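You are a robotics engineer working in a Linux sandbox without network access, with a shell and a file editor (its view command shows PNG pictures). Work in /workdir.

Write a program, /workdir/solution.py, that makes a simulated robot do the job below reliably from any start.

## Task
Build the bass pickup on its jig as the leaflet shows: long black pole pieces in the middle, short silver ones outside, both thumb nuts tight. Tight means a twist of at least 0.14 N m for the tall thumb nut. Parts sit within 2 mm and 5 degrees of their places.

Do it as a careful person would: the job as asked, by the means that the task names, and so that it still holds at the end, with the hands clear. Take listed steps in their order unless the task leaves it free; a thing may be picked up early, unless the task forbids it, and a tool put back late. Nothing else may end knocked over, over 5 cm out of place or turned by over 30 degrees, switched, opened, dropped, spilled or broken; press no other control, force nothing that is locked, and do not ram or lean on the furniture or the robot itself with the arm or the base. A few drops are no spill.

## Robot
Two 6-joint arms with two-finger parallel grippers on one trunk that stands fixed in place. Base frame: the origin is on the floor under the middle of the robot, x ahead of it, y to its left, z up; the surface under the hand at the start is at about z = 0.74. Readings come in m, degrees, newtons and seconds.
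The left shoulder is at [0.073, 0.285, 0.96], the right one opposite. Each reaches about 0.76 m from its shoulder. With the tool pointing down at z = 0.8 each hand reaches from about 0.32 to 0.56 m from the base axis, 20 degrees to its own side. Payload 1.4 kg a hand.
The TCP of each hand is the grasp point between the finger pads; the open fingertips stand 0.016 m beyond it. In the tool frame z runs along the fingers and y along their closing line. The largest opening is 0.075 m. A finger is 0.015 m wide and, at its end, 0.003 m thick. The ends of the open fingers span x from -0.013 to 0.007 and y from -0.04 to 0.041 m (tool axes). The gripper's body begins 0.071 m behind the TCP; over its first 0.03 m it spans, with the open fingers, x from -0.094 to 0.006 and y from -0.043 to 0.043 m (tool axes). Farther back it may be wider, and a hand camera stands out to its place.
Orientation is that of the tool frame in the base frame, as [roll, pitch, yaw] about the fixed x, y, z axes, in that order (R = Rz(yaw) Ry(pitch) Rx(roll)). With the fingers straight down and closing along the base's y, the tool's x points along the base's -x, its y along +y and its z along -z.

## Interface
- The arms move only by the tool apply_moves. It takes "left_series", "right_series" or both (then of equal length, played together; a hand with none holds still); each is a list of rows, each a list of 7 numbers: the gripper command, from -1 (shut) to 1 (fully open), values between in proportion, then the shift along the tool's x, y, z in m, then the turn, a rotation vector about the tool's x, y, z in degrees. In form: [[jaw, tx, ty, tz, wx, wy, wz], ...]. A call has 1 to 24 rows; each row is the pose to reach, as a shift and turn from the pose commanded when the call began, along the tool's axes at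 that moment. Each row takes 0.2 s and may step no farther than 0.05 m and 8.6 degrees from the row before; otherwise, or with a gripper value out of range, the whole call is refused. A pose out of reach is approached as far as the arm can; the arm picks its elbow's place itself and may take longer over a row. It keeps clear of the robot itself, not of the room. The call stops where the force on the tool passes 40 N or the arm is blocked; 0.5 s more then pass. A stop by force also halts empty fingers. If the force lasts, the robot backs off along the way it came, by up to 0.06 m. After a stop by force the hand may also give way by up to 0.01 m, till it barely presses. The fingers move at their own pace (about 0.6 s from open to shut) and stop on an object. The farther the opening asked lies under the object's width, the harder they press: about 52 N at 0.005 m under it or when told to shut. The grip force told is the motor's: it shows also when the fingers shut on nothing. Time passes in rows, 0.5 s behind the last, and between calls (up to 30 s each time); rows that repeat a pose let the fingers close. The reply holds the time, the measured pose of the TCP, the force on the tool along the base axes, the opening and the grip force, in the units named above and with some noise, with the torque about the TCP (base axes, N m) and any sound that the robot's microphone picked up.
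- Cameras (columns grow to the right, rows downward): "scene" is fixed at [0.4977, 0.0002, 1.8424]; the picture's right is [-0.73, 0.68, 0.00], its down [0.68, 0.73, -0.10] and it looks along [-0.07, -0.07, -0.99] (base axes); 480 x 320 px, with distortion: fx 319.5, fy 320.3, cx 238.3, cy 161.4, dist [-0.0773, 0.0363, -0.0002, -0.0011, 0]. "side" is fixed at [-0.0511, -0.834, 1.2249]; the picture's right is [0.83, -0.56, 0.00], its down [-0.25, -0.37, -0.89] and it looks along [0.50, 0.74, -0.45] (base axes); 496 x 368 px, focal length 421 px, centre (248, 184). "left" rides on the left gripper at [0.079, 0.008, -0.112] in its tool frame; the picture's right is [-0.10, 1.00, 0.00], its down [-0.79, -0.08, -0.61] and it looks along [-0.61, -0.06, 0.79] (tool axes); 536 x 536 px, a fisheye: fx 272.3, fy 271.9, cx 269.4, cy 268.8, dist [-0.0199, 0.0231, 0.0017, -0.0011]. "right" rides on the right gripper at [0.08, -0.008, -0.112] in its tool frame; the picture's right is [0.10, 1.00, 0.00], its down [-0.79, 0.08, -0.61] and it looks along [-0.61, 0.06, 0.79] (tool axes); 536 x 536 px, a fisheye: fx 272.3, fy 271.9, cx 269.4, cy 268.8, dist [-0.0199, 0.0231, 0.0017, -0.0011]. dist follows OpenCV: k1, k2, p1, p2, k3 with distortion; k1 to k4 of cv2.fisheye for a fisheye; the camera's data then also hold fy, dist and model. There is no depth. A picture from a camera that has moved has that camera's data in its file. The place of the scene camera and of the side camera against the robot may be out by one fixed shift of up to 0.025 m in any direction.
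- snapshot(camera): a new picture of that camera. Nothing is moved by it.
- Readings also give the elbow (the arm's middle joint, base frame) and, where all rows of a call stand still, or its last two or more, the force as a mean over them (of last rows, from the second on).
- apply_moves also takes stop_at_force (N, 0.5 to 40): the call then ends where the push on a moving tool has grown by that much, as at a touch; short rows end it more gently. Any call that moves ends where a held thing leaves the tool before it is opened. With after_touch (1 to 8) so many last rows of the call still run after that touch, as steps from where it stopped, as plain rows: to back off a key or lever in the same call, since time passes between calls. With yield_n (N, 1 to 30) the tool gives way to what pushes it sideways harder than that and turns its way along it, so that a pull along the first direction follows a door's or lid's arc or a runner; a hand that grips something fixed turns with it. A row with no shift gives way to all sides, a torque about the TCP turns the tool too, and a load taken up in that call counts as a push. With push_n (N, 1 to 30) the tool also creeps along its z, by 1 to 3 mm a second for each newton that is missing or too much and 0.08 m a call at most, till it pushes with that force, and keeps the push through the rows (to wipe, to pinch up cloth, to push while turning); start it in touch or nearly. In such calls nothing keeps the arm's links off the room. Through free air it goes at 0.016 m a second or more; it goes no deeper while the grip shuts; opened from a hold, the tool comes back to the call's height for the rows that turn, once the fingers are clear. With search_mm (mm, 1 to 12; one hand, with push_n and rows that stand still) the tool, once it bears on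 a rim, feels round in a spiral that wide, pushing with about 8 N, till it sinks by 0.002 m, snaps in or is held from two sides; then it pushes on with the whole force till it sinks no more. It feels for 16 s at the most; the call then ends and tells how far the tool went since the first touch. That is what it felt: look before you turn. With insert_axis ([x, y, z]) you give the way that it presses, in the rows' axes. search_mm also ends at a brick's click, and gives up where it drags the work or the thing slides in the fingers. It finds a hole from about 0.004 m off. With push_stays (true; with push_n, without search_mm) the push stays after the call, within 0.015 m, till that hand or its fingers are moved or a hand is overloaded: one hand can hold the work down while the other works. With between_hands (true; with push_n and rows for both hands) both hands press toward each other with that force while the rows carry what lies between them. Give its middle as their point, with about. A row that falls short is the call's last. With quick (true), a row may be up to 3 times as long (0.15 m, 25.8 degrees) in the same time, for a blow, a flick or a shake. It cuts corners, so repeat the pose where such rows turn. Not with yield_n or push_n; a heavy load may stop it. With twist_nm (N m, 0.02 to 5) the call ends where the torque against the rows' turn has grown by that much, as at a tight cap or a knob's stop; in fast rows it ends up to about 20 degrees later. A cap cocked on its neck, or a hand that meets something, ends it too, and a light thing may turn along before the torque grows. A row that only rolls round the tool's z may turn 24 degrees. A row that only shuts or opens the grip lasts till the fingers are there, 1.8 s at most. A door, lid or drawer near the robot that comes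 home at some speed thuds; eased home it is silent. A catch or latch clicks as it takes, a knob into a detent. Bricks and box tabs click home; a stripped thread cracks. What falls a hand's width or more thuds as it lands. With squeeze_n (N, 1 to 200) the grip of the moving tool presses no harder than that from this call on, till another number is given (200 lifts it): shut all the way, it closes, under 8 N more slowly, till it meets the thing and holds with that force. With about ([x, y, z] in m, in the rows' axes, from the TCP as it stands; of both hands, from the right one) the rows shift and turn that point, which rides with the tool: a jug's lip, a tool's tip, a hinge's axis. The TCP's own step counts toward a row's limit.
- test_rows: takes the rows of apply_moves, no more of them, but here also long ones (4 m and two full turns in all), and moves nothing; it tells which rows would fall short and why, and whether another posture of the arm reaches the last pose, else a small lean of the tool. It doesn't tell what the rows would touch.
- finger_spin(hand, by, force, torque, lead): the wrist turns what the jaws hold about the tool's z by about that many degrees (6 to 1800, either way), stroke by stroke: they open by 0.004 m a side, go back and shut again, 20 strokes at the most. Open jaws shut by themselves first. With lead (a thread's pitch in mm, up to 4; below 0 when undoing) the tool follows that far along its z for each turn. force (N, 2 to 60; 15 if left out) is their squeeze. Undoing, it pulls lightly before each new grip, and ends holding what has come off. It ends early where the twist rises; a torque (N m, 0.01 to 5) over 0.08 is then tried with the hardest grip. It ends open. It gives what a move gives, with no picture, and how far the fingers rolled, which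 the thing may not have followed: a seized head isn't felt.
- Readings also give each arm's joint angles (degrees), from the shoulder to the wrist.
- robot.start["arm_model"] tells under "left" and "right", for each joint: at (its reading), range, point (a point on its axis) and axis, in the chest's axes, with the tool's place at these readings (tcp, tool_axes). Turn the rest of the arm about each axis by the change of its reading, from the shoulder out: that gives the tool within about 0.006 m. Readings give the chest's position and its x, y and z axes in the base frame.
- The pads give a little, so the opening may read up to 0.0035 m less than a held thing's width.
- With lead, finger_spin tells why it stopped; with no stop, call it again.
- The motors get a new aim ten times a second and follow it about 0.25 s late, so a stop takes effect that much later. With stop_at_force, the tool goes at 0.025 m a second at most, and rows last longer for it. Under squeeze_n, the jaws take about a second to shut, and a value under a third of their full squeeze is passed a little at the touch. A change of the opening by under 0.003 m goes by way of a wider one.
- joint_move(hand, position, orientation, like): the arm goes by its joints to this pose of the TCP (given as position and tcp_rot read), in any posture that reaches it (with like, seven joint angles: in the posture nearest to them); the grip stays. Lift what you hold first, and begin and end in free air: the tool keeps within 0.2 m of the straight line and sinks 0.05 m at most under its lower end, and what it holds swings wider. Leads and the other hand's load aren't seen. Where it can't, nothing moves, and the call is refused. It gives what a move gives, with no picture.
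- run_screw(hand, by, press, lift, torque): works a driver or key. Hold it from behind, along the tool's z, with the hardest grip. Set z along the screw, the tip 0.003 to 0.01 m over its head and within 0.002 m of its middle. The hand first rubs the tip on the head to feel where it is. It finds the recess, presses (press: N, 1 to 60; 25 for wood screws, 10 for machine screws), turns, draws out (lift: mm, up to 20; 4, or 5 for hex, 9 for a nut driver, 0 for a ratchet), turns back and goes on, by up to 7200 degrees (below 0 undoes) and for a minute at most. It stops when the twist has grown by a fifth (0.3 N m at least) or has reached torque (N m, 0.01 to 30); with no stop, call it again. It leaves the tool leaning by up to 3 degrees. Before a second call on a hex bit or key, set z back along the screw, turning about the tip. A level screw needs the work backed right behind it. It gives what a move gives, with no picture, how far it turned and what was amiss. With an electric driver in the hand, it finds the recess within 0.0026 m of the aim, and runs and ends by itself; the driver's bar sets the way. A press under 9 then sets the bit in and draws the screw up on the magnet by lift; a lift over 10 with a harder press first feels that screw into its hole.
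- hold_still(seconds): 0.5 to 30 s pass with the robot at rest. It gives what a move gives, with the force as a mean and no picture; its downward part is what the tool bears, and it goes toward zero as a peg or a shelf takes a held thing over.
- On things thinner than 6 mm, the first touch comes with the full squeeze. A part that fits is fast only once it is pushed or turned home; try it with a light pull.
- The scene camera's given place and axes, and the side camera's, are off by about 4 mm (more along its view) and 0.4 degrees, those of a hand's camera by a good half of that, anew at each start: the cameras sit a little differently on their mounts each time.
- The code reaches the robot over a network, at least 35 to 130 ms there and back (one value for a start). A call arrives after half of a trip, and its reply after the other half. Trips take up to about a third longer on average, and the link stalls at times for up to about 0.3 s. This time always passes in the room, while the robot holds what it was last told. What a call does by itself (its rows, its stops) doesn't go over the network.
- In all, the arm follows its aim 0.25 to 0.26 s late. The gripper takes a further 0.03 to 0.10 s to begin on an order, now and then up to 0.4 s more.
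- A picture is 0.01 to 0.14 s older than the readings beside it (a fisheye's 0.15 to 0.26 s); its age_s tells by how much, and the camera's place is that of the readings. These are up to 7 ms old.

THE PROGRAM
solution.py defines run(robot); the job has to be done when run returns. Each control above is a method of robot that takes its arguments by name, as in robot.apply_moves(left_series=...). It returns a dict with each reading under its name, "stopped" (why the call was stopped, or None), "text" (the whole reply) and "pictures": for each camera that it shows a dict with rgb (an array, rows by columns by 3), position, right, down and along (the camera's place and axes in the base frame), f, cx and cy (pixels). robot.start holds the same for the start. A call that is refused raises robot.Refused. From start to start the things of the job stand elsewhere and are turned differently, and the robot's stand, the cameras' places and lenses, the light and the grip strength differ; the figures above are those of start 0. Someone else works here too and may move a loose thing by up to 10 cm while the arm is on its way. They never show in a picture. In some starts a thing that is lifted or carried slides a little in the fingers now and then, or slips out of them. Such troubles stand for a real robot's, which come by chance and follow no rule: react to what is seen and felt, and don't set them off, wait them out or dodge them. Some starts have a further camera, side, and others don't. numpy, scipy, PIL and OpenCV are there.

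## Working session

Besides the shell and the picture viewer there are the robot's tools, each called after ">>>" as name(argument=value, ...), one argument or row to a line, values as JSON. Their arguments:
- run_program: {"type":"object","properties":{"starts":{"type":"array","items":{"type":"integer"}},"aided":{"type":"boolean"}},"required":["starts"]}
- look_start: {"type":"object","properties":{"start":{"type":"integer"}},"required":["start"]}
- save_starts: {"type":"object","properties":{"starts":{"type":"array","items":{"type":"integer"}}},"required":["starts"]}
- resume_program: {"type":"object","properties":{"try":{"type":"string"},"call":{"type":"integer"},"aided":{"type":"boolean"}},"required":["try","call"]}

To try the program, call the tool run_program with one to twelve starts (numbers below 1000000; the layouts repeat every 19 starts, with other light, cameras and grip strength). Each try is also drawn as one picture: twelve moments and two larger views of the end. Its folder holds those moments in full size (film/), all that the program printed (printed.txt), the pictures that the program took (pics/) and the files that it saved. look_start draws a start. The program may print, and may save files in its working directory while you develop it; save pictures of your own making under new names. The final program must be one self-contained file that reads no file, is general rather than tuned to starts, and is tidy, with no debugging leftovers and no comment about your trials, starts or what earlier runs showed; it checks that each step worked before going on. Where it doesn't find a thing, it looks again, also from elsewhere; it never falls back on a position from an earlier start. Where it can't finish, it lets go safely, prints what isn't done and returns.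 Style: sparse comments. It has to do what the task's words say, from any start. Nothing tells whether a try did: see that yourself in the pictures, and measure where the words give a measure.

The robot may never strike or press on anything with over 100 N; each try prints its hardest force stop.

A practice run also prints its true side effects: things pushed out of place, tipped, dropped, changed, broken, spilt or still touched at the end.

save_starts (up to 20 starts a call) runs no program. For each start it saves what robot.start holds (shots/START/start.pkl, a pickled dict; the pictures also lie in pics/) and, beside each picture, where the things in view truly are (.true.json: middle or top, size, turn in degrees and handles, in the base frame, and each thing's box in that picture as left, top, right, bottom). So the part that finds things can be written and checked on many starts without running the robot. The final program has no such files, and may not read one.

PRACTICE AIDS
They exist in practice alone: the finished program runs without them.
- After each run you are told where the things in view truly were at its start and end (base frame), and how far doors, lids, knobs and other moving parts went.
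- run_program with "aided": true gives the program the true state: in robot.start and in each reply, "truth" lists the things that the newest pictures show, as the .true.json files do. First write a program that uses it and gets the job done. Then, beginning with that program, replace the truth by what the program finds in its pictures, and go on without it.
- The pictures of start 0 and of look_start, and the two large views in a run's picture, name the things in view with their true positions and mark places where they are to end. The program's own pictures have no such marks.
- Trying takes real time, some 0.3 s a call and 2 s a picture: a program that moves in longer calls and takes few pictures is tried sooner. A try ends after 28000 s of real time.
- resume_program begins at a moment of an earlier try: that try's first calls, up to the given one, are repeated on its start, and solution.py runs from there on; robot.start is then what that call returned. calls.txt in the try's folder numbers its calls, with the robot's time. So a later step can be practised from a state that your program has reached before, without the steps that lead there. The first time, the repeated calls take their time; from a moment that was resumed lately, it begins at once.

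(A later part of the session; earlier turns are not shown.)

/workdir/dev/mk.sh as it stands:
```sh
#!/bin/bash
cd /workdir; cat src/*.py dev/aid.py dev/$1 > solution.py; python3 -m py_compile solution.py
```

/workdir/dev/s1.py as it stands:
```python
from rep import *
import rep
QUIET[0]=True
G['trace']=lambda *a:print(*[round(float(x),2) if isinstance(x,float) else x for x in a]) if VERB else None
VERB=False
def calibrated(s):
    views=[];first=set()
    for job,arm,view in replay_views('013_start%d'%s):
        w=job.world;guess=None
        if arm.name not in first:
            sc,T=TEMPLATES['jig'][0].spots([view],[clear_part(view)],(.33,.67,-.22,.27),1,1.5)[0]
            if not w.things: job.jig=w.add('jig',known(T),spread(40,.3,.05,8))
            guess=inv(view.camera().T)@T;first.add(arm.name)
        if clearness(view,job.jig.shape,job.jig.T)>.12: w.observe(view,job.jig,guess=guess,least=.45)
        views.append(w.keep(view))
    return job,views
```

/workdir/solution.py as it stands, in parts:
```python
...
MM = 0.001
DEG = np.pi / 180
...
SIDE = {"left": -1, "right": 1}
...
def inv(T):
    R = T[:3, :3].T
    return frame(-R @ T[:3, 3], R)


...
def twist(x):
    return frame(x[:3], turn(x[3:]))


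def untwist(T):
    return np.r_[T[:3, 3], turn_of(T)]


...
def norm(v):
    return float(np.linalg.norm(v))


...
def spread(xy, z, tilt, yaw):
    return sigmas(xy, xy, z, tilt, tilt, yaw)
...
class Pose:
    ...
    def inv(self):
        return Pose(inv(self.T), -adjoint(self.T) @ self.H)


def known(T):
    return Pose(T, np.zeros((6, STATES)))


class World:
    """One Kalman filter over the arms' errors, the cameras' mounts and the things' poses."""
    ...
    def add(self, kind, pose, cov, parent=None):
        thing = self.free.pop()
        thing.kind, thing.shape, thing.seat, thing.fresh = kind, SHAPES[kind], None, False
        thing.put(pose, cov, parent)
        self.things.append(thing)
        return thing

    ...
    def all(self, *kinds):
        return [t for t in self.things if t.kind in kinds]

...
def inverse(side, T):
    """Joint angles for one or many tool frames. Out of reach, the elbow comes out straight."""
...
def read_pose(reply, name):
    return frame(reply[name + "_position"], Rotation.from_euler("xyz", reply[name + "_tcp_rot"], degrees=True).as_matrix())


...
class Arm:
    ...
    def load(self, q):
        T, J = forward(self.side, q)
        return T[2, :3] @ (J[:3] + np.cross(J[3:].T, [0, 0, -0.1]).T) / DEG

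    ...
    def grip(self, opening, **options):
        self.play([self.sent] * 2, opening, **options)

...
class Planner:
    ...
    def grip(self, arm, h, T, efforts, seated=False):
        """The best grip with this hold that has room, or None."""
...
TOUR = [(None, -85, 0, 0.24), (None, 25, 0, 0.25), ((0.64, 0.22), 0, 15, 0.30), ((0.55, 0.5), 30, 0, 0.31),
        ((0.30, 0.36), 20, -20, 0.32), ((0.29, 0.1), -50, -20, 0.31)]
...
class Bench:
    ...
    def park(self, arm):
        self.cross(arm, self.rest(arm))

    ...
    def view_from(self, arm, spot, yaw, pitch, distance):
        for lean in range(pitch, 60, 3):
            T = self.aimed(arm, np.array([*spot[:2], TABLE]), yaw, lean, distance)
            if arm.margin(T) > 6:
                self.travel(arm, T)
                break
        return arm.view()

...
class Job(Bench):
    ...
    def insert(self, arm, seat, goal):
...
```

```bash
cd /workdir; cat src/i_job.py; cat dev/aid.py dev/fake.py dev/x4.py
```

```text
# ---------------------------------------------------------------- the job

# Where a part sits on the plate (the plate and the nuts on the jig). Then heights over that, in mm: where it first meets
# its guides, under which it may be let go, and to which it is lowered. Then how well it is aimed, in mm and degrees.
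Seat = collections.namedtuple("Seat", "kind T entry free low aim twist")
SEATS = ([Seat("plate", place(z=JIG_TOP), STUD_TOP - JIG_TOP, 5, 0, 0.55, 0.3)]
         + [Seat("spacer", place(x, 0, PLATE_TOP, 90), PIN_TOP - PLATE_TOP, 5, 0, 0.5, 1) for x in (39.5, -39.5)]
         + [Seat("bar", place(z=PLATE_TOP), 4.5, 1.8, 0, 0.45, 0.6)]
         + [Seat("coil", place(0, y, 7.6), PIN_TOP - 7.6, 4, 0, 0.55, 0.5) for y in (-16, 16)]
         + [Seat("long pole", place(*p, PLATE_TOP), 18.6, 11, 4.5, 0.6, 9) for p in INNER]
         + [Seat("short pole", place(*p, PLATE_TOP), 18.6, 12, 6.5, 0.6, 9) for p in OUTER]
         + [Seat("shell", place(z=PLATE_TOP), 17.5, 3.5, 0, 0.6, 0.35)]
         + [Seat("nut", place(*p, JIG_TOP + 5.6), STUD_TOP - JIG_TOP - 5.6, 7.8, 5.5, 0.6, 9) for p in STUDS])
SHOULDER_JOINT = np.eye(6)[1]
THREAD = 0.8
TIGHT = 0.22


class Job(Bench):

    # ---- taking and laying down

    def look_at(self, arm, thing):
        """A picture of a loose part and of what stands near it. Gives how well the part was seen."""
        view = arm.view()
        for mark in self.world.all("jig", "tray", "rack"):
            if norm(mark.centre - thing.centre) < 0.14:
                quality = self.world.observe(view, mark, *[SLID] * (mark is not self.jig))
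                if mark is thing.parent and quality < 0.25 and not thing.fresh:
                    self.lose(mark, mark.centre)
                    raise Mishap("the " + mark.kind + " is not where it was")
        slacks = [] if thing.parent and thing.kind in ROUND else [level_cov(thing.T, 4, 0.2, 0.2, 5)]
        return self.world.observe(view, thing, *slacks, *[TIPPED] * (thing.kind in LEANING), least=0.3, gain=0.1)

    def pick(self, thing, grip):
        arm, hold = grip.arm, grip.hold
        thing.put(thing.pose @ grip.like, 0.0, thing.parent)

        def tool(height):
            return raised(off_table(thing.T @ hold.G)[0], height)

        planned = thing.T
        self.travel(arm, self.over(arm, tool(55), 0), opening=0.075)
        if self.look_at(arm, thing) < 0.3 and not thing.fresh:
            self.lose(thing, thing.centre)
            raise Mishap("the " + thing.kind + " is not where it was")
        if (np.abs(untwist(inv(planned) @ thing.T)) > 8 * UNITS).any():
            raise Mishap("the " + thing.kind + " has moved")
        arm.line(tool(max(12, (thing.shape.high[2] / MM - hold.style.tip) + 8)), opening=min(grip.opening + 0.012, 0.075))
        self.look_at(arm, thing)
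        arm.line(tool(3), speed=0.25, opening=grip.opening)
        self.look_at(arm, thing)
        fine = 1.3 if grip.opening - hold.style.width * MM > 0.008 and thing.kind not in ROUND else 0.8
        arm.settle(tool(0), (fine, fine, 0.8, 0.8, 0.8, 1.0))
        self.look_at(arm, thing)
        self.emptied.append(thing.centre)
        holder, thing.fresh = thing.parent, False
        arm.play([arm.sent] * 5, 0.0)
        trace("width", arm.width * 1e3, untwist(inv(arm.T) @ tool(0)) / UNITS)
        if not self.fits(arm, hold):
            arm.grip(grip.opening)
            arm.line(raised(arm.T, 35), speed=0.3)
            self.lose(thing, thing.centre)
            raise Mishap("the fingers missed the " + thing.kind)
        self.attach(arm, thing, hold)
        arm.line(raised(arm.T, 30), speed=0.2)
        if holder:
            holder.loosen(spread(1.5, 0, 0, 1.5))
        self.check_held(arm, arm.view())

    @staticmethod
    def fits(arm, hold):
        return max(hold.style.width - 4.5, 0.7) < arm.width / MM < hold.style.width + 3

    def attach(self, arm, thing, hold):
        """The closing fingers have drawn the part to their middle."""
        thing.put(thing.pose, 0.0, arm)
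        arm.held, arm.hold = thing, hold
        pinch = hold.G @ frame(hold.pad)
        A = adjoint(pinch)
        thing.loosen(A @ sigmas(0.4, 2, 0.3, 2, 1, 0.1 if thing.kind in ROUND else 2) @ A.T)
        self.world.assume(arm.pose.inv() @ thing.pose @ pinch, frame(hold.pad), sigmas(99, 0.25, 99, 0.5, 99, 0.5))

    def check_held(self, arm, view):
        """Follows the part if it has slid down between the pads or swung about them."""
        thing = arm.held
        if not self.fits(arm, arm.hold):
            raise Mishap("the " + thing.kind + " has left the fingers")
        A = adjoint(inv(thing.local) @ frame(arm.hold.pad))
        slips = sigmas(0.7, 0.1, 0.7, 0.3, 5, 0.3)
        down = arm.T[2, :3] * [1, 0, 1] * 2.5 * MM
        slips[:3, :3] += np.outer(down, down)
        return self.world.observe(view, thing, A @ slips @ A.T, A @ slips @ A.T * 6, least=0.3, gain=0.12)

    def release(self, arm, opening):
        thing = arm.held
        arm.grip(opening)
        thing.put(thing.pose, spread(0.5, 0.5, 0.5, 0.5))
        arm.held = None
        arm.line(raised(arm.T, 30), speed=0.3)
        return thing

    def lay_down(self, grip, T):
        arm, thing = grip.arm, grip.arm.held
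        self.travel(arm, raised(T, 30) @ inv(thing.local))
        self.check_held(arm, self.with_jig(arm.view()))
        arm.line(raised(T, 5) @ inv(thing.local), speed=0.3)
        arm.settle(raised(T, 3) @ inv(thing.local), (3, 3, 2, 1.2, 1.2, 4))
        arm.line(raised(T, -3) @ inv(thing.local), speed=0.15)
        self.release(arm, grip.opening)
        thing.put(known(levelled(thing.T, TABLE)), spread(2.5, 0.2, 0.2, 2))
        self.look_at(arm, thing)

    # ---- setting a part in its seat

    def base(self, seat):
        return self.jig if seat.kind in ("plate", "nut") else self.world.all("plate")[0]

    def look_at_seat(self, arm, seat):
        view = arm.view()
        self.world.observe(view, self.jig)
        kinds = {"bar": "spacer", "coil": "spacer", "nut": "shell"}.get(seat.kind, "coil")
        for thing in self.world.all(kinds, "plate" if seat.kind != "nut" else None):
            if thing.seat:
                self.world.observe(view, thing)
        if arm.held:
            self.check_held(arm, view)
        return view

    def offset(self, arm, seat, goal):
        """The held part's pose against its seat in the seat's axes, and how each joint changes that."""
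        part = arm.held
        D = inv(self.base(seat).T @ goal) @ part.T
        return untwist(D) / UNITS, np.kron(np.eye(2), D[:3, :3]) @ adjoint(inv(part.local)) @ arm.J / UNITS[:, None]

    def aim(self, arm, seat, goal):
        """Nudges the part over its seat, to where lowering the shoulder alone will bring it onto its guides."""
        tolerance = np.array([seat.aim, seat.aim, 1.6, 1.2, 0.9, seat.twist])
        for attempt in range(10):
            self.look_at_seat(arm, seat)
            x, J = self.offset(arm, seat, goal)
            x[2] -= seat.entry
            onto = np.eye(6) - np.outer(J[:, 1], np.eye(6)[2]) / J[2, 1]
            onto[2] = np.eye(6)[2]
            miss = (np.eye(6)[2] * 3.2 - onto @ x) / tolerance
            trace("aim", x, miss)
            if (np.abs(miss) < 1 + np.array([0.1, 0.1, 0.15, 0.2, 0.2, 0.1]) * attempt).all():
                break
            arm.nudge(arm.best_nudge(miss, onto @ J / tolerance[:, None]))

    def tap(self, arm, seat, goal):
        """Lowers the shoulder. Tells whether the part went onto its guides."""
        x, J = self.offset(arm, seat, goal)
        start = arm.q + SHOULDER_JOINT * arm.friction[0, 1]
        down = start + SHOULDER_JOINT * (x[2] - seat.entry + 4) / -J[2, 1]
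        arm.play([*np.linspace(start, down, 4)[1:], down, down])
        if self.offset(arm, seat, goal)[0][2] > seat.entry - 2.2:
            arm.play([down + SHOULDER_JOINT * 0.5] * 3)
        return self.sunk(arm, seat, goal, seat.entry - 1.8)

    def sunk(self, arm, seat, goal, height):
        self.look_at_seat(arm, seat)
        x = self.offset(arm, seat, goal)[0]
        trace("sunk", x, x[2] - height)
        return x[2] + np.abs(x[4]) * DEG * arm.held.shape.high[0] / MM * 0.5 < height

    def insert(self, arm, seat, goal):
        def tool(height):
            return raised(self.base(seat).T @ goal, height) @ inv(arm.held.local)

        self.travel(arm, tool(seat.entry + 22))
        for attempt in range(3):
            self.look_at_seat(arm, seat)
            arm.line(tool(seat.entry + 6), speed=0.25)
            self.aim(arm, seat, goal)
            if not self.tap(arm, seat, goal):
                arm.feel()
                if not self.sunk(arm, seat, goal, seat.entry - 1.8):
                    arm.line(raised(arm.T, 15), speed=0.2)
                    continue
            for deeper in (1.5, 4, 4):
                arm.line(tool(seat.low - deeper), speed=0.12)
                if self.sunk(arm, seat, goal, seat.free):
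                    return
                if deeper > 2:
                    arm.feel()
            arm.line(tool(seat.entry + 15), speed=0.15)
        raise Mishap("the " + seat.kind + " does not go into its seat")

    def sits(self, thing, seat, goal, views):
        """Whether the pictures show the part in its seat rather than near it."""
        base, qualities = self.base(seat), []
        for cov in (spread(0.3, 0.15, 0.2, min(seat.twist, 0.8)), spread(2.5, 4, 4, 3)):
            with self.world.supposing():
                thing.put(base.pose @ goal, cov, base)
                qualities.append(np.mean([self.world.observe(view, thing, least=0.2) for view in views]))
                x = untwist(inv(base.T @ goal) @ thing.T) / UNITS
        trace("sits", thing.kind, np.array(qualities), x)
        return qualities[0] > max(0.27, qualities[1] - 0.1)

    def confirm(self, arm, thing, seat, goal):
        base = self.base(seat)
        views = [self.look_at_seat(arm, seat)]
        if not self.sits(thing, seat, goal, views):
            views = self.views_of(apply(base.T @ goal, thing.shape.middle), 0.17)
            if not self.sits(thing, seat, goal, views):
                thing.put(base.pose @ goal, spread(3, 5, 6, 4))
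                quality = np.mean([self.world.observe(view, thing, spread(8, 8, 15, 15), least=0.3) for view in views])
                thing.fresh = True
                if quality < 0.35:
                    self.lose(thing, thing.centre)
                raise Mishap("the " + seat.kind + " is not in its seat")
        thing.put(base.pose @ goal, spread(0.3, 0.1, 0.1, min(seat.twist, 0.8)), base)
        self.world.observe(views[-1], thing)
        thing.seat = seat

    # ---- the nuts

    def stroke_range(self, arm, seat, hold, now):
        """The yaws about now between which the hand can turn the nut."""
        yaws = now + np.arange(-150, 151, 7.5)
        tools = np.array([[raised(self.jig.T @ seat.T @ place(yaw=yaw), h) @ hold.G for yaw in yaws] for h in (0, 8)])
        margin = arm.margin(tools).min(0)
        low = high = len(yaws) // 2
        while high - low < 18:
            ahead, behind = margin[low - 1], margin[high + 1]
            if max(ahead, behind) < 3:
                break
            low, high = (low - 1, high) if ahead > behind else (low, high + 1)
        return yaws[low], yaws[high]

    def wind(self, arm, tool, start, end, step=7.5):
        """Turns the held nut clockwise. Tells whether the twist has risen to that of a tight nut."""
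        rows = np.array([arm.angles(tool(yaw, -2)) for yaw in np.linspace(start, end, int((start - end) / step) + 2)])
        rate = np.gradient(rows, axis=0)
        rows += 0.6 * arm.drag(np.sign(rate) * (np.abs(rate) > 0.02 * step))
        stopped = arm.send([*rows[1:], rows[-1]], 0.0, twist_nm=TIGHT)
        trace("wind", stopped, "lag", rows[-1] - arm.q, arm.reply[arm.name + "_moment"], arm.width * 1e3)
        return stopped is not None and "left the tool" not in stopped

    def screw(self, arm, nut, seat, goal):
        hold, height = arm.hold, [seat.entry - 3]

        def tool(yaw, above=0.0):
            return raised(self.jig.T @ seat.T @ place(yaw=yaw), height[0] + above) @ hold.G

        def heading():
            return low + wrap(yaw_of(inv(self.jig.T @ seat.T) @ arm.T @ inv(hold.G)) - low - 60) + 60

        low, high = self.stroke_range(arm, seat, hold, yaw_of(inv(seat.T) @ goal))
        trace("strokes", low, high)
        stops = 0
        for stroke in range(60):
            start = heading()
            stops = stops + 1 if self.wind(arm, tool, start, low, 3 if stops else 7.5) else 0
            height[0] = max(0.0, height[0] - THREAD * (start - heading()) / 360)
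            trace("turned", start - heading(), height[0])
            arm.play([arm.angles(tool(heading(), 1))] * 4, 0.036)
            arm.held = None
            arm.go(*[tool(yaw, 1) for yaw in np.linspace(heading(), high, 10)[1:]])
            if stroke % 3 == 0 or stops:
                nut.put(self.jig.pose @ seat.T @ place(z=height[0]), spread(0.3, 1.5 if stroke else 2.5, 0.7, 0.1), self.jig)
                quality = self.world.observe(self.look_at_seat(arm, seat), nut)
                seen = (inv(seat.T) @ nut.local)[2, 3] / MM
                height[0] += 0.6 * (seen - height[0])
                trace("nut", quality, seen)
                if quality < 0.25 and stroke == 0:
                    break
            if stops >= 2 and height[0] < 2:
                self.probe(arm, tool, high)
                arm.line(raised(arm.T, 35), speed=0.3)
                nut.seat = seat
                return
            arm.settle(tool(high, 0.5), (1.5, 1.5, 1.2, 3, 3, 9), 2)
            arm.play([arm.sent] * 4, 0.0)
        arm.line(raised(arm.T, 35), speed=0.3)
        self.lose(nut, nut.centre)
        raise Mishap("the nut does not go down its stud")

    def probe(self, *a):
        pass

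    # ---- the whole

    def choose(self, seat):
        """A part for the seat and a way for it, with the place where it is laid down if it needs a new grip."""
        goal, options = raised(self.base(seat).T @ seat.T, seat.low), []
        planners = [(thing, Planner(self.world, self.arms, thing)) for thing in self.find(seat.kind)]
        for thing, planner in planners:
            way = planner.direct(thing.T, goal)
            if way:
                options.append((way.cost, thing, way, None))
        for thing, planner in planners:
            staged = min([option[0] for option in options] + [9]) > 4.5 and planner.staged(thing.T, goal)
            if staged:
                options.append((staged[0] + 2.5, thing, *staged[1:]))
        if not options:
            self.lose(planners[0][0], planners[0][0].centre)
            raise Mishap("no " + seat.kind + " can be taken")
        return min(options, key=lambda option: option[0])[1:]

    def advance(self, seat):
        """Brings a part into the seat, or to a better place for that."""
        thing, way, via = self.choose(seat)
        trace("way", thing, way.take, way.put, via is not None and (via[:2, 3], yaw_of(via)))
        self.pick(thing, way.take)
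        if via is not None:
            return self.lay_down(way.put, via @ way.put.like)
        arm, goal = way.put.arm, seat.T @ way.put.like
        self.insert(arm, seat, goal)
        if seat.kind == "nut":
            return self.screw(arm, thing, seat, goal)
        self.release(arm, way.put.opening)
        self.confirm(arm, thing, seat, goal)

    def recover(self):
        """Leaves both hands empty and above the things."""
        for arm in self.arms:
            if arm.held and not self.fits(arm, arm.hold):
                self.lose(arm.held, arm.T[:3, 3])
                arm.held = None
            if arm.T[2, 3] < TRAVEL - 0.02:
                arm.line(raised(arm.T, 30), speed=0.3)
            if arm.held:
                planner = Planner(self.world, [arm], arm.held)
                places, cost = planner.free_places()
                grip = Grip(0, arm, arm.hold, None, min(arm.width + 0.012, 0.075))
                places = (places[:, None] @ planner.likes).reshape(-1, 4, 4)
                cost = np.repeat(cost, len(planner.likes)) + effort(arm, places @ arm.hold.G)
                self.lay_down(grip, places[np.argmin(cost + 3 * np.linalg.norm(places[:, :3, 3] - arm.T[:3, 3], axis=1))])

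    def fill(self, seat):
        for attempt in range(12):
            try:
                self.recover()
                self.advance(seat)
            except Mishap as mishap:
                print("trying again:", mishap)
                trace("MISHAP", mishap)
            if any(thing.seat is seat for thing in self.world.things):
                return
        raise Failure("the " + seat.kind + " could not be put in")


# ================================================================ development harness
import os, pickle, time, io, traceback
np.set_printoptions(precision=2, suppress=True, linewidth=170)
CALLS = [0]; T0 = time.time(); LAST = {}; NPIC = [0]; RECORD = [False]; QUIET = [False]
def trace(*a):
    with open('dbg.txt', 'a') as f:
        print('%4d' % CALLS[0], *[round(float(x), 2) if isinstance(x, float) else x for x in a], file=f)
Arm.__repr__ = lambda s: s.name
Grip.__repr__ = lambda g: '<%s w%.0f@%d p%.0f y%.0f o%.0f c%.1f>' % (g.arm.name, g.hold.style.width, g.hold.style.at[0], np.arcsin(-g.hold.G[2, 0]) / DEG, yaw_of(g.like), g.opening * 1e3, g.cost)
Thing.__repr__ = lambda t: '%s(%.0f,%.0f,%.1f,%.0f,%.1f)' % (t.kind, *(t.T[:2, 3] * 1e3), (t.T[2, 3] - TABLE) * 1e3, yaw_of(t.T), tilt_of(t.T))
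class Spy:
    def __init__(s, robot): s.r = robot; s.start = robot.start; s.Refused = robot.Refused
    def __getattr__(s, name):
        if name.startswith('__'): raise AttributeError(name)
        f = getattr(s.r, name)
        def call(**k):
            r = f(**k); CALLS[0] += 1
            if RECORD[0]: os.makedirs('rec', exist_ok=True); pickle.dump((name, r), open('rec/%04d.pkl' % CALLS[0], 'wb'))
            if name == 'snapshot':
                flush(); LAST['truth'] = r.get('truth'); LAST['cam'] = k['camera']; LAST['call'] = CALLS[0]
            else:
                LAST['reply'] = r
                ex = [l for l in r['text'].split('\n') if not l.startswith(('left_', 'right_', 'chest', 'time_s', 'left joints', 'right joints'))]
                if ex or r['stopped']: trace('  !', name, r['stopped'], ex)
            return r
        return call
DRAW = []
def flush():
    if not DRAW: return
    os.makedirs('ov', exist_ok=True)
    view = DRAW[0][0]
    pickle.dump(([(kind, view.lens(apply(m.pose, m.outline.p)).astype(np.float32), getattr(m.outline, 'weight', np.zeros(len(m.outline.p))).astype(np.float16), m.quality) for _, kind, m in DRAW],
                 cv2.imencode('.jpg', view.rgb.astype(np.uint8), [1, 95])[1]), open('ov/%04d.pkl' % LAST.get('call', 0), 'wb'))
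    trace('   see', LAST.get('cam'), ' '.join(LAST.pop('notes', [])))
    DRAW.clear()
_match, _observe = World.match, World.observe
def match(s, view, thing, *a, **k):
    r = _match(s, view, thing, *a, **k); LAST.setdefault('m', []).append(r); return r
def observe(s, view, thing, *a, **k):
    LAST['m'] = []; q = _observe(s, view, thing, *a, **k)
    if LAST['m'] and not QUIET[0]:
        i = int(np.argmin([abs(m[2].quality - q) for m in LAST['m']])); seen, _, m = LAST['m'][i]
        d = untwist(inv(seen.T) @ m.pose) / UNITS
        DRAW.append((view, thing.kind, m)); LAST.setdefault('notes', []).append('%s%s:%.2f(%.1f,%.1f)' % (thing.kind.replace(' ', ''), '*' * i, q, norm(d[:3]), norm(d[3:])))
    return q
World.match, World.observe = match, observe
_trace = trace
def trace(*a):
    if DRAW and a[0] != '   see': flush()
    _trace(*a)
class Pick(pickle.Pickler):
    def persistent_id(s, o):
        if isinstance(o, Spy): return ('robot',)
        if isinstance(o, type) and globals().get(o.__name__) is o: return ('g', o.__name__)
        if isinstance(o, Shape): return ('shape', [k for k, v in SHAPES.items() if v is o][0])
        if isinstance(o, Seat): return ('seat', [i for i, x in enumerate(SEATS) if x is o][0])
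        if isinstance(o, View): return ('none',)
def checkpoint(*state):
    os.makedirs('ck', exist_ok=True)
    for a in state[0].arms: a.reply = {k: v for k, v in a.reply.items() if k not in ('pictures', 'truth', 'arm_model')}
    with open('ck/%04d.pkl' % CALLS[0], 'wb') as f: Pick(f).dump(state)
    trace('checkpoint')
def restore(robot, run, call):
    class U(pickle.Unpickler):
        def persistent_load(s, p): return {'robot': lambda: robot, 'g': lambda: globals()[p[1]], 'shape': lambda: SHAPES[p[1]], 'seat': lambda: SEATS[p[1]], 'none': lambda: None}[p[0]]()
    CALLS[0] = call
    return U(open('/workdir/runs/%s/ck/%04d.pkl' % (run, call), 'rb')).load()
KINDS = {'pickup base plate': 'plate', 'ferrite bar': 'bar', 'maple spacer': 'spacer', 'pickup coil': 'coil', 'short pole piece': 'short pole', 'long pole piece': 'long pole',
         'pickup shell': 'shell', 'tall thumb nut': 'nut', 'pickup parts board': 'tray', 'pole piece rack': 'rack'}
def start_number(): return int(os.getcwd().split('start')[-1].split('_')[0])
def keep_layout(job):
    if 'fake' not in os.getcwd(): pickle.dump([(t.kind, t.T) for t in job.world.things], open('layout.pkl', 'wb'))
def guarded(f):
    def run(robot):
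        try: f(Spy(robot))
        except Exception: trace(traceback.format_exc()); print(traceback.format_exc()[-600:])
        flush(); trace('cpu', time.process_time(), 'real', time.time() - T0)
    return run
# offline smoke test with a perfect robot that sees nothing
import pickle,os,sys,numpy as np
s=int(sys.argv[1]);os.makedirs(f'/tmp/fake_start{s}',exist_ok=True);os.chdir(f'/tmp/fake_start{s}');os.system('rm -rf dbg.txt ck ov')
G={'__name__':'sol'};exec(open('/workdir/solution.py').read(),G);globals().update({k:v for k,v in G.items() if not k.startswith('__')})
class R:
    class Refused(Exception):pass
    def __init__(s,n):
        s.start=pickle.load(open(f'/workdir/shots/{n%19}/start.pkl','rb'));s.T={h:read_pose(s.start,h) for h in SIDE};s.w={h:.075 for h in SIDE};s.t=0
    def apply_moves(s,**k):
        for h in SIDE:
            rows=k.get(h+'_series')
            if not rows:continue
            assert len(rows)<=24;prev=np.eye(4)
            for r in rows:
                T=twist(np.r_[r[1:4],np.array(r[4:])*DEG]);d=untwist(inv(prev)@T);prev=T
                assert k.get('quick') or norm(d[:3])<=.05 and norm(d[3:])<=8.6*DEG,(d,rows)
            s.T[h]=s.T[h]@T;w=.0375*(1+rows[-1][0]);s.hold[h]*=w<s.hold[h];s.w[h]=max(w,s.hold[h]);s.t+=.2*len(rows)+.6
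        r={'stopped':None,'text':'time_s: 1','time_s':s.t}
        for h in SIDE:
            r[h+'_position']=s.T[h][:3,3];r[h+'_tcp_rot']=Rotation.from_matrix(s.T[h][:3,:3]).as_euler('xyz',degrees=True);r[h+'_gripper_width']=s.w[h]
            r[h+'_joint angles']=np.insert(inverse(SIDE[h],s.T[h]),2,0);r[h+'_force']=[0,0,0];r[h+'_moment']=[0,0,0]
        return r
    def finger_spin(s,**k): return s.apply_moves()
    def snapshot(s,camera):
        p=dict(s.start['pictures'][camera])
        if camera in SIDE:p['rgb']=p['rgb']*0+100
        return {'pictures':{camera:p},'truth':[]}
def survey(job):
    for kind,T in pickle.load(open('/workdir/dev/lay/%d.pkl'%(s%19),'rb')): job.world.add(kind,known(T),spread(.1,.1,.1,.1))
    job.jig=job.world.all('jig')[0]
    for arm in job.arms: job.park(arm)
Job.survey=survey;World.observe=lambda *a,**k:0.7
_attach=Job.attach
def attach(job,arm,thing,grip): r.w[arm.name]=r.hold[arm.name]=arm.width=grip.style.width*MM;_attach(job,arm,thing,grip)
Job.attach=attach
r=R(s);r.hold={h:0 for h in SIDE};G['run'](r);print(r.t)
def probe(job, arm, tool, high):
    if start_number() % 2: return
    arm.settle(tool(high, 0.5), (1.5, 1.5, 1.2, 3, 3, 9), 2); arm.play([arm.sent] * 4, 0.0); y0 = yaw_of(arm.T)
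    for a in range(2, 31, 2):
        q = arm.angles(tool(high - a, 0)); r = arm.send([q] * 3)
        trace('probe', a, wrap(y0 - yaw_of(arm.T)), q - arm.q, arm.reply[arm.name + '_moment'], arm.width * 1e3)
        if r: break
    arm.play([arm.q] * 4, 0.036)
Job.probe = probe
@guarded
def run(robot):
    job = Job(robot); QUIET[0] = True
    job.survey(); QUIET[0] = False; trace('surveyed', job.world.things); keep_layout(job)
    for i, seat in enumerate(SEATS):
        checkpoint(job, i); job.fill(seat); trace('DONE', i, seat.kind)
    for arm in job.arms: job.park(arm)
```

```bash
cd /workdir/dev; cat > fake.py <<'EOF'
# offline smoke test with a perfect robot that sees nothing
import pickle,os,sys,numpy as np
s=int(sys.argv[1]);os.makedirs(f'/tmp/fake_start{s}',exist_ok=True);os.chdir(f'/tmp/fake_start{s}');os.system('rm -rf dbg.txt ck ov')
G={'__name__':'sol'};exec(open('/workdir/solution.py').read(),G);globals().update({k:v for k,v in G.items() if not k.startswith('__')})
class R:
    class Refused(Exception):pass
    def __init__(s,n):
        s.start=pickle.load(open(f'/workdir/shots/{n%19}/start.pkl','rb'));s.T={h:read_pose(s.start,h) for h in SIDE};s.w={h:.075 for h in SIDE};s.t=0;s.winds=0;s.pics=0;s.calls=0
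    def apply_moves(s,**k):
        stopped=None;s.calls+=1
        for h in SIDE:
            rows=k.get(h+'_series')
            if not rows:continue
            assert len(rows)<=24;prev=np.eye(4)
            for r in rows:
                T=twist(np.r_[r[1:4],np.array(r[4:])*DEG]);d=untwist(inv(prev)@T);prev=T
                assert k.get('quick') or norm(d[:3])<=.05 and norm(d[3:])<=8.6*DEG,(d,rows)
            s.T[h]=s.T[h]@T;w=.0375*(1+rows[-1][0]);s.w[h]=max(w,s.hold[h]);s.t+=.2*len(rows)+.6
            if 'twist_nm' in k:
                s.winds+=1
                if s.winds>18: stopped='twist'
        r={'stopped':stopped,'text':'time_s: 1','time_s':s.t}
        for h in SIDE:
            r[h+'_position']=s.T[h][:3,3];r[h+'_tcp_rot']=Rotation.from_matrix(s.T[h][:3,:3]).as_euler('xyz',degrees=True);r[h+'_gripper_width']=s.w[h]
            r[h+'_joint angles']=np.insert(inverse(SIDE[h],s.T[h]),2,0);r[h+'_force']=[0,0,0];r[h+'_moment']=[0,0,0]
        return r
    def finger_spin(s,**k): return s.apply_moves()
    def snapshot(s,camera):
        p=dict(s.start['pictures'][camera]);s.pics+=1
        if camera in SIDE:p['rgb']=p['rgb']*0+100
        return {'pictures':{camera:p},'truth':[]}
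def survey(job):
    for kind,T in pickle.load(open('/workdir/dev/lay/%d.pkl'%(s%19),'rb')): job.world.add(kind,known(T),spread(.1,.1,.1,.1))
    job.jig=job.world.all('jig')[0]
    for arm in job.arms[::-1]: job.park(arm)
    for arm in job.arms:
        for yaw, distance in ((25, 0.36), (60, 0.33), (0, 0.33)): job.view_from(arm, (0.47, -0.05 * arm.side), yaw * arm.side, 0, distance)
        for spot, yaw, pitch, distance in TOUR:
            job.view_from(arm, np.array(spot) * [1, -arm.side] if spot else job.jig.centre, -yaw * arm.side, pitch, distance)
Job.survey=survey;World.observe=lambda *a,**k:0.7
_pick=Job.pick
def pick(job,thing,grip): r.hold[grip.arm.name]=grip.hold.style.width*MM;r.winds=0;_pick(job,thing,grip)
Job.pick=pick
r=R(s);r.hold={h:0 for h in SIDE};G['run'](r);print(s,'time',round(r.t),'calls',r.calls,'pics',r.pics)
EOF
./mk.sh x4.py; ls lay; time python3 fake.py 3; grep -v -e aim -e sunk -e wind -e turned -e width -e checkpoint -e ' nut ' /tmp/fake_start3/dbg.txt | cut -c1-200 | head -60
```

```text
0.pkl
1.pkl
10.pkl
13.pkl
15.pkl
16.pkl
17.pkl
2.pkl
3.pkl
5.pkl
7.pkl
8.pkl
9.pkl
3 time 1016 calls 449 pics 240
  38 surveyed [jig(549,120,-1.0,90,0.1), leaflet(790,254,132.3,-92,69.7), tray(599,371,-0.3,88,0.2), rack(455,-42,0.3,110,0.0), shell(641,29,0.2,93,0.2), plate(432,448,0.0,55,0.0), coil(415,119,0.1,17
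  38 way plate(432,448,0.0,55,0.0) <left w34@39 p5 y0 o48 c0.0> <left w34@39 p5 y0 o40 c0.1> False
  63 sits plate [0.7 0.7] [ 0.  0. -0.  0.  0.  0.]
  63 DONE 0 plate
  64 way spacer(535,340,13.9,88,0.2) <left w8@0 p15 y180 o22 c0.0> <left w8@0 p15 y180 o13 c0.5> False
  89 sits spacer [0.7 0.7] [ 0.  0.  0. -0.  0. -0.]
  89 DONE 1 spacer
  90 way spacer(537,406,14.1,88,0.3) <left w8@0 p20 y0 o22 c0.1> <left w8@0 p20 y180 o13 c0.6> False
 114 sits spacer [0.7 0.7] [ 0.  0. -0. -0.  0. -0.]
 114 DONE 2 spacer
 115 way bar(565,538,0.1,53,0.1) <left w21@0 p25 y0 o35 c0.2> <left w21@0 p25 y180 o26 c0.6> False
 139 sits bar [0.7 0.7] [ 0.  0.  0. -0.  0. -0.]
 139 DONE 3 bar
 140 way coil(415,119,0.1,172,0.0) <left w21@0 p-10 y180 o35 c0.3> <left w21@0 p-10 y0 o26 c0.6> False
 164 sits coil [0.7 0.7] [ 0.  0. -0.  0.  0. -0.]
 164 DONE 4 coil
 165 way coil(662,195,-0.1,62,0.1) <left w47@0 p35 y180 o54 c1.2> <left w47@0 p35 y180 o54 c1.3> (array([0.46, 0.23]), np.float64(59.99999999999999))
 185 way coil(460,225,0.0,-120,0.0) <left w21@0 p10 y180 o35 c0.0> <left w21@0 p10 y180 o26 c0.2> False
 209 sits coil [0.7 0.7] [ 0.  0.  0. -0.  0. -0.]
 209 DONE 5 coil
 210 way long pole(434,-34,5.1,110,0.4) <left w10@0 p20 y120 o24 c0.1> <left w10@0 p20 y-135 o14 c0.1> False
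 234 sits long pole [0.7 0.7] [ 0.  0. -0. -0.  0. -0.]
 234 DONE 6 long pole
 234 way long pole(455,6,5.0,110,0.1) <left w10@0 p15 y-135 o24 c0.0> <left w10@0 p15 y-165 o14 c0.0> False
 258 sits long pole [0.7 0.7] [ 0.  0.  0.  0. -0.  0.]
 258 DONE 7 long pole
 258 way long pole(476,-50,5.1,110,0.4) <left w10@0 p20 y-165 o24 c0.1> <left w10@0 p20 y-150 o14 c0.1> False
 282 sits long pole [0.7 0.7] [ 0.  0.  0. -0.  0.  0.]
 282 DONE 8 long pole
 282 way long pole(455,-90,5.3,110,0.6) <left w10@0 p20 y-150 o24 c0.2> <left w10@0 p20 y180 o14 c0.1> False
 306 sits long pole [0.7 0.7] [ 0.  0. -0. -0.  0. -0.]
 306 DONE 9 long pole
 306 way short pole(444,-62,5.2,110,0.7) <left w10@0 p20 y180 o24 c0.1> <left w10@0 p20 y-90 o14 c0.2> False
 330 sits short pole [0.7 0.7] [ 0.  0.  0. -0.  0. -0.]
 330 DONE 10 short pole
 330 way short pole(423,-5,5.1,110,0.6) <left w10@0 p15 y-105 o24 c0.0> <left w10@0 p15 y-150 o14 c0.0> False
 354 sits short pole [0.7 0.7] [ 0.  0.  0. -0.  0.  0.]
 354 DONE 11 short pole
 354 way short pole(466,-22,5.1,110,0.5) <left w10@0 p15 y-105 o24 c0.0> <left w10@0 p15 y-105 o14 c0.2> False
 378 sits short pole [0.7 0.7] [ 0.  0.  0. -0.  0.  0.]
 378 DONE 12 short pole
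 378 way short pole(487,-78,5.0,110,0.5) <left w10@0 p25 y-165 o24 c0.2> <left w10@0 p25 y180 o14 c0.2> False
 402 sits short pole [0.7 0.7] [ 0.  0.  0. -0.  0. -0.]
 402 DONE 13 short pole
 402 way shell(641,29,0.2,93,0.2) <left w47@0 p40 y0 o54 c1.6> <left w47@0 p40 y0 o54 c1.5> (array([0.44, 0.15]), np.float64(90.0))
 422 way shell(435,150,0.0,90,0.0) <left w59@0 p20 y180 o73 c0.1> <left w59@0 p20 y180 o64 c0.2> False
 446 sits shell [0.7 0.7] [ 0.  0.  0. -0.  0. -0.]
 446 DONE 14 shell
 447 way nut(508,-226,-0.0,0,0.0) <right w20@0 p50 y90 o34 c1.4> <right w20@0 p50 y-15 o25 c1.5> False
 469 strokes -105.0 0.0
 548   ! apply_moves twist []
 553   ! apply_moves twist []
 557 DONE 15 nut
 557 way nut(612,-169,0.0,-0,0.1) <right w20@0 p25 y30 o34 c0.2> <right w20@0 p25 y105 o34 c0.2> (array([ 0.39, -0.1 ]), np.float64(0.0))
 577 way nut(385,-100,0.0,105,0.0) <left w20@0 p15 y-165 o34 c0.0> <left w20@0 p15 y-90 o25 c0.0> False
 599 strokes -172.5 -37.5
 678   ! apply_moves twist []
 683   ! apply_moves twist []
 687 DONE 16 nut
 689 cpu 22.19 real 21.06
real	0m22.208s
user	0m22.121s
sys	0m0.179s
```

```bash
cd /workdir/dev; for s in 0 1 2 5 7 8 9 10 13 15 16 17; do echo $s; done | xargs -P2 -I{} sh -c 'python3 fake.py {} 2>&1 | tail -4 | cut -c1-200'; for s in 0 1 2 5 7 8 9 10 13 15 16 17; do echo "== $s"; grep -e MISHAP -e 'array' -e Error -e Failure /tmp/fake_start$s/dbg.txt | cut -c1-170 | head -8; done
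```

```text
1 time 957 calls 410 pics 219
trying again: no shell can be taken
0 time 1048 calls 453 pics 221
5 time 1024 calls 424 pics 219
  File "<string>", line 1507, in find
sol.Failure: no coil is to be found

2 time 355 calls 143 pics 117
  File "<string>", line 1507, in find
sol.Failure: no coil is to be found

7 time 318 calls 136 pics 117
  File "<string>", line 1507, in find
sol.Failure: no bar is to be found

8 time 316 calls 119 pics 95
9 time 956 calls 420 pics 221
  File "<string>", line 1507, in find
sol.Failure: no coil is to be found

10 time 413 calls 168 pics 124
13 time 1057 calls 434 pics 226
15 time 1004 calls 418 pics 221
16 time 1072 calls 470 pics 221
  File "<string>", line 1507, in find
sol.Failure: no nut is to be found

17 time 961 calls 413 pics 252
== 0
 389 MISHAP no shell can be taken
== 1
== 2
sol.Failure: no coil is to be found
== 5
== 7
sol.Failure: no coil is to be found
== 8
sol.Failure: no bar is to be found
== 9
== 10
 140 way coil(638,47,-0.1,24,0.2) <left w47@0 p50 y180 o54 c2.1> <left w47@0 p50 y180 o54 c2.1> (array([0.41, 0.15]), np.float64(59.99999999999999))
sol.Failure: no coil is to be found
== 13
 116 way bar(616,-19,-0.8,171,1.2) <right w21@22 p35 y0 o35 c1.0> <right w21@22 p35 y180 o35 c0.6> (array([ 0.41, -0.02]), np.float64(90.0))
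== 15
== 16
== 17
  39 way plate(596,50,3.6,87,8.7) <left w2@39 p35 y0 o16 c0.3> <left w2@39 p35 y0 o16 c0.6> (array([0.56, 0.3 ]), np.float64(150.0))
sol.Failure: no nut is to be found
```

```bash
cd /workdir/dev; cat lay.py; cat s2.py; cat sall.sh; grep -e way /tmp/fake_start0/dbg.txt | tail -5 | cut -c1-200; grep -e way /tmp/fake_start1/dbg.txt | head -7| cut -c1-200; python3 - <<'EOF'
import pickle,json,glob
L=pickle.load(open('layouts.pkl','rb'));print(type(L),len(L)); 
x=L[0] if isinstance(L,(list,dict)) else None
print(str(x)[:1500])
EOF
```

```text
from rep import *
L={}
for s in range(19):
    tt=[t for f in glob.glob('/workdir/shots/%d/pics/*.true.json'%s) for t in json.load(open(f))['things']]
    if glob.glob('/workdir/runs/013_start%d'%s): tt+=truths('013_start%d'%s)
    tt=list({(t['name'],tuple(np.round(t['centre'],2))):t for t in tt}.values())
    L[s]=tt
    c=collections.Counter(KINDS.get(t['name'],t['name']) for t in tt)
    print(s,{k:LOOKS[k].count-c[k] for k in LOOKS if c[k]!=LOOKS[k].count and k!='leaflet'},[(t['name'][:9],t['centre'],t['yaw']) for t in tt if t['name'] not in KINDS])
pickle.dump(L,open('layouts.pkl','wb'))
import s1
from s1 import *
def survey(s):
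    job,views=calibrated(s);s1.VERB=True;t0=time.time()
    F=Finder(job.world,views);F.search_all()
    s1.VERB=False;pickle.dump([(t.kind,t.T) for t in job.world.things],open('lay/%d.pkl'%s,'wb'))
    for t in truths('013_start%d'%s):
        if t['name'] not in KINDS: continue
        k=KINDS[t['name']];c=[x for x in job.world.all(k)];d=min([norm(x.centre-t['centre']) for x in c]+[9])
        if d>.004: print('TRUTH',k,t['centre'],t['tilt'],round(d*1e3,1))
    print('COUNT',s,{k:F.missing(k) for k in LOOKS if F.missing(k)},job.world.all('leaflet'),round(time.time()-t0))
for s in sys.argv[1:]: survey(int(s))
(python3 s2.py 0 1 2 3 5 7 > /tmp/sa.txt 2>&1 &  python3 s2.py 8 9 10 15 16 17 > /tmp/sb.txt 2>&1; wait); cat /tmp/sa.txt /tmp/sb.txt | grep -E "TRUTH|COUNT|Error|line"
cat /tmp/sa.txt /tmp/sb.txt | grep found | sed 's/(.*) / /; s/ pole/pole/' | python3 -c "
import sys,collections,numpy as np
D=collections.defaultdict(list)
for l in sys.stdin: p=l.split();D[p[1]].append(list(map(float,p[2:])))
for k,v in D.items(): print(k,len(v),*[np.percentile(c,[0,10,50,90,100]).round(2) for c in np.array(v).T])"
 340 way short pole(471,-286,4.9,110,0.4) <right w10@0 p10 y150 o24 c0.0> <right w10@0 p10 y-150 o14 c0.0> False
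 365 way short pole(405,-171,0.1,-0,0.1) <right w10@0 p10 y15 o24 c0.0> <right w10@0 p10 y-165 o14 c0.0> False
 393 way shell(554,-425,0.0,0,0.0) <right w59@0 p15 y0 o73 c0.0> <right w59@0 p15 y180 o64 c0.0> False
 418 way nut(422,-515,-0.0,-0,0.1) <right w20@0 p10 y-15 o34 c0.0> <right w20@0 p10 y30 o25 c0.0> False
 546 way nut(600,-468,-0.1,0,0.1) <right w20@0 p25 y0 o34 c0.2> <right w20@0 p25 y0 o25 c0.2> False
  39 way plate(417,370,-0.1,77,0.1) <left w34@39 p10 y180 o48 c0.0> <left w34@39 p10 y0 o40 c0.0> False
  66 way spacer(403,136,14.0,90,0.3) <left w8@0 p10 y180 o22 c0.0> <left w8@0 p10 y180 o13 c0.5> False
  91 way spacer(402,202,14.2,90,0.3) <left w8@0 p20 y180 o22 c0.1> <left w8@0 p20 y180 o13 c0.6> False
 116 way bar(651,277,-0.2,136,0.1) <left w21@0 p35 y180 o35 c0.7> <left w21@0 p35 y180 o26 c1.0> False
 141 way coil(528,327,0.1,132,0.1) <left w21@0 p20 y180 o35 c0.1> <left w21@0 p20 y180 o26 c0.3> False
 166 way coil(572,42,-0.1,85,0.1) <right w21@0 p50 y0 o35 c1.6> <right w21@0 p50 y0 o26 c1.9> False
 192 way long pole(431,-275,4.8,88,0.7) <right w10@0 p10 y15 o24 c0.0> <right w10@0 p10 y30 o14 c0.0> False
<class 'dict'> 19
[{'name': 'pickup base plate', 'centre': [0.33, -0.014, 0.757], 'size': [0.137, 0.059, 0.019], 'yaw': 71.0, 'tilt': 7, 'foot_top_z': [0.739, 0.775]}, {'name': 'ferrite bar', 'centre': [0.607, -0.028, 0.743], 'size': [0.069, 0.021, 0.006], 'yaw': -126.0, 'tilt': 0, 'foot_top_z': [0.74, 0.746]}, {'name': 'maple spacer', 'centre': [0.462, 0.18, 0.757], 'size': [0.008, 0.048, 0.006], 'yaw': 3.0, 'tilt': 0, 'foot_top_z': [0.754, 0.76]}, {'name': 'pickup coil', 'centre': [0.328, 0.077, 0.746], 'size': [0.09, 0.021, 0.013], 'yaw': -64.0, 'tilt': 0, 'foot_top_z': [0.74, 0.753]}, {'name': 'maple spacer', 'centre': [0.466, 0.116, 0.757], 'size':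 [0.008, 0.048, 0.006], 'yaw': 3.0, 'tilt': 0, 'foot_top_z': [0.754, 0.76]}, {'name': 'pickup coil', 'centre': [0.464, 0.296, 0.746], 'size': [0.09, 0.021, 0.013], 'yaw': -90.0, 'tilt': 0, 'foot_top_z': [0.74, 0.753]}, {'name': 'short pole piece', 'centre': [0.405, -0.171, 0.752], 'size': [0.01, 0.01, 0.025], 'yaw': -15.0, 'tilt': 0, 'foot_top_z': [0.74, 0.765]}, {'name': 'long pole piece', 'centre': [0.44, -0.298, 0.759], 'size': [0.01, 0.01, 0.028], 'yaw': -69.0, 'tilt': 0, 'foot_top_z': [0.745, 0.773]}, {'name': 'long pole piece', 'centre': [0.461, -0.354, 0.759], 'size': [0.01, 0.01, 0.028], 'yaw': -69.0, 'tilt': 0, 'foot_top_z': [0.745, 0.773]}, {'name': 'short pole piece', 'centre': [0.45, -0.326, 0.757], 'size': [0.01, 0.01, 0.025], 'yaw': -69.0, 'tilt': 0, 'foot_top_z': [0.745, 0.77]}, {'name': 'short pole piece', 'centre': [0.472, -0.28
```

```bash
cd /workdir/dev; python3 - <<'EOF'
import pickle,json,glob,numpy as np,collections
L=pickle.load(open('layouts.pkl','rb'))
K={'pickup base plate': 'plate', 'ferrite bar': 'bar', 'maple spacer': 'spacer', 'pickup coil': 'coil', 'short pole piece': 'short', 'long pole piece': 'long','pickup shell': 'shell', 'tall thumb nut': 'nut', 'pickup parts board': 'tray', 'pole piece rack': 'rack'}
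for s,tt in L.items():
    c=collections.Counter(K.get(t['name'],t['name']) for t in tt)
    print(s,len(tt),' '.join('%s(%.0f,%.0f,%.0f%s)'%(K.get(t['name'],t['name'][:12]),t['centre'][0]*1e3,t['centre'][1]*1e3,t['yaw'],',T%d'%t['tilt'] if t.get('tilt') else '') for t in tt if K.get(t['name']) in ('shell','plate','coil','bar',None) or t.get('tilt')))
EOF
```

```text
0 16 plate(330,-14,71,T7) bar(607,-28,-126) coil(328,77,-64) coil(464,296,-90) shell(690,-354,54)
1 17 plate(419,369,-103) bar(653,276,135) coil(530,326,-48) coil(573,41,85) shell(251,-178,-138)
2 20 plate(360,251,-98,T17) bar(387,16,153) coil(340,265,-105) coil(484,310,23) shell(611,-241,-45) leaflet(830,53,-99)
3 18 plate(433,447,55) bar(566,537,-127) coil(416,120,-8) coil(662,195,62) shell(641,30,93)
4 16 plate(559,-23,48) bar(325,-111,38) coil(618,246,83) coil(353,247,63) shell(317,9,-100)
5 20 plate(443,399,52) bar(556,-78,-175) coil(294,345,105) coil(553,192,71) shell(590,-433,-78) leaflet(773,35,-88)
6 16 plate(337,252,-39) bar(351,84,75) coil(516,427,151) coil(643,476,22) shell(537,-174,-122)
7 16 plate(587,491,-24) bar(316,370,-7) coil(212,325,-7) coil(718,471,9) shell(348,-206,-92)
8 16 plate(311,167,93) bar(621,228,144,T15) coil(343,96,39) coil(740,236,84) shell(395,-105,-179)
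9 17 plate(459,443,-77) bar(426,195,7) coil(324,416,-94) coil(366,93,-148) shell(612,-53,69)
10 16 plate(368,-3,148) bar(371,289,-123) coil(341,-9,-147) coil(639,48,24) shell(570,-156,-107)
11 16 plate(533,456,113) bar(650,-83,-89) coil(398,168,78) coil(572,65,-113) shell(602,-234,-75)
12 16 plate(575,326,100) bar(333,341,-16) coil(314,28,-101) coil(293,205,-128) shell(337,-191,-128)
13 16 plate(408,235,-95) bar(616,-17,-9) coil(653,389,156) coil(382,476,-47) shell(461,-321,158)
14 16 plate(404,117,-136) bar(641,414,66) coil(365,500,59) coil(492,602,-156) shell(541,-295,-66)
15 16 plate(569,419,-125) bar(311,45,129) coil(382,210,33) coil(424,391,124) short(306,-165,-20,T90) shell(585,-98,-146)
16 16 plate(636,289,-85,T21) bar(336,-30,-165) coil(298,152,-39) coil(615,369,-19) shell(591,25,145)
17 16 plate(599,46,-93,T8) bar(559,-110,56) coil(267,72,-172) coil(412,238,-8) shell(565,-391,-69)
18 16 plate(546,345,88) bar(320,-51,-34) coil(337,299,178) coil(251,130,3) shell(564,-228,-51)
```

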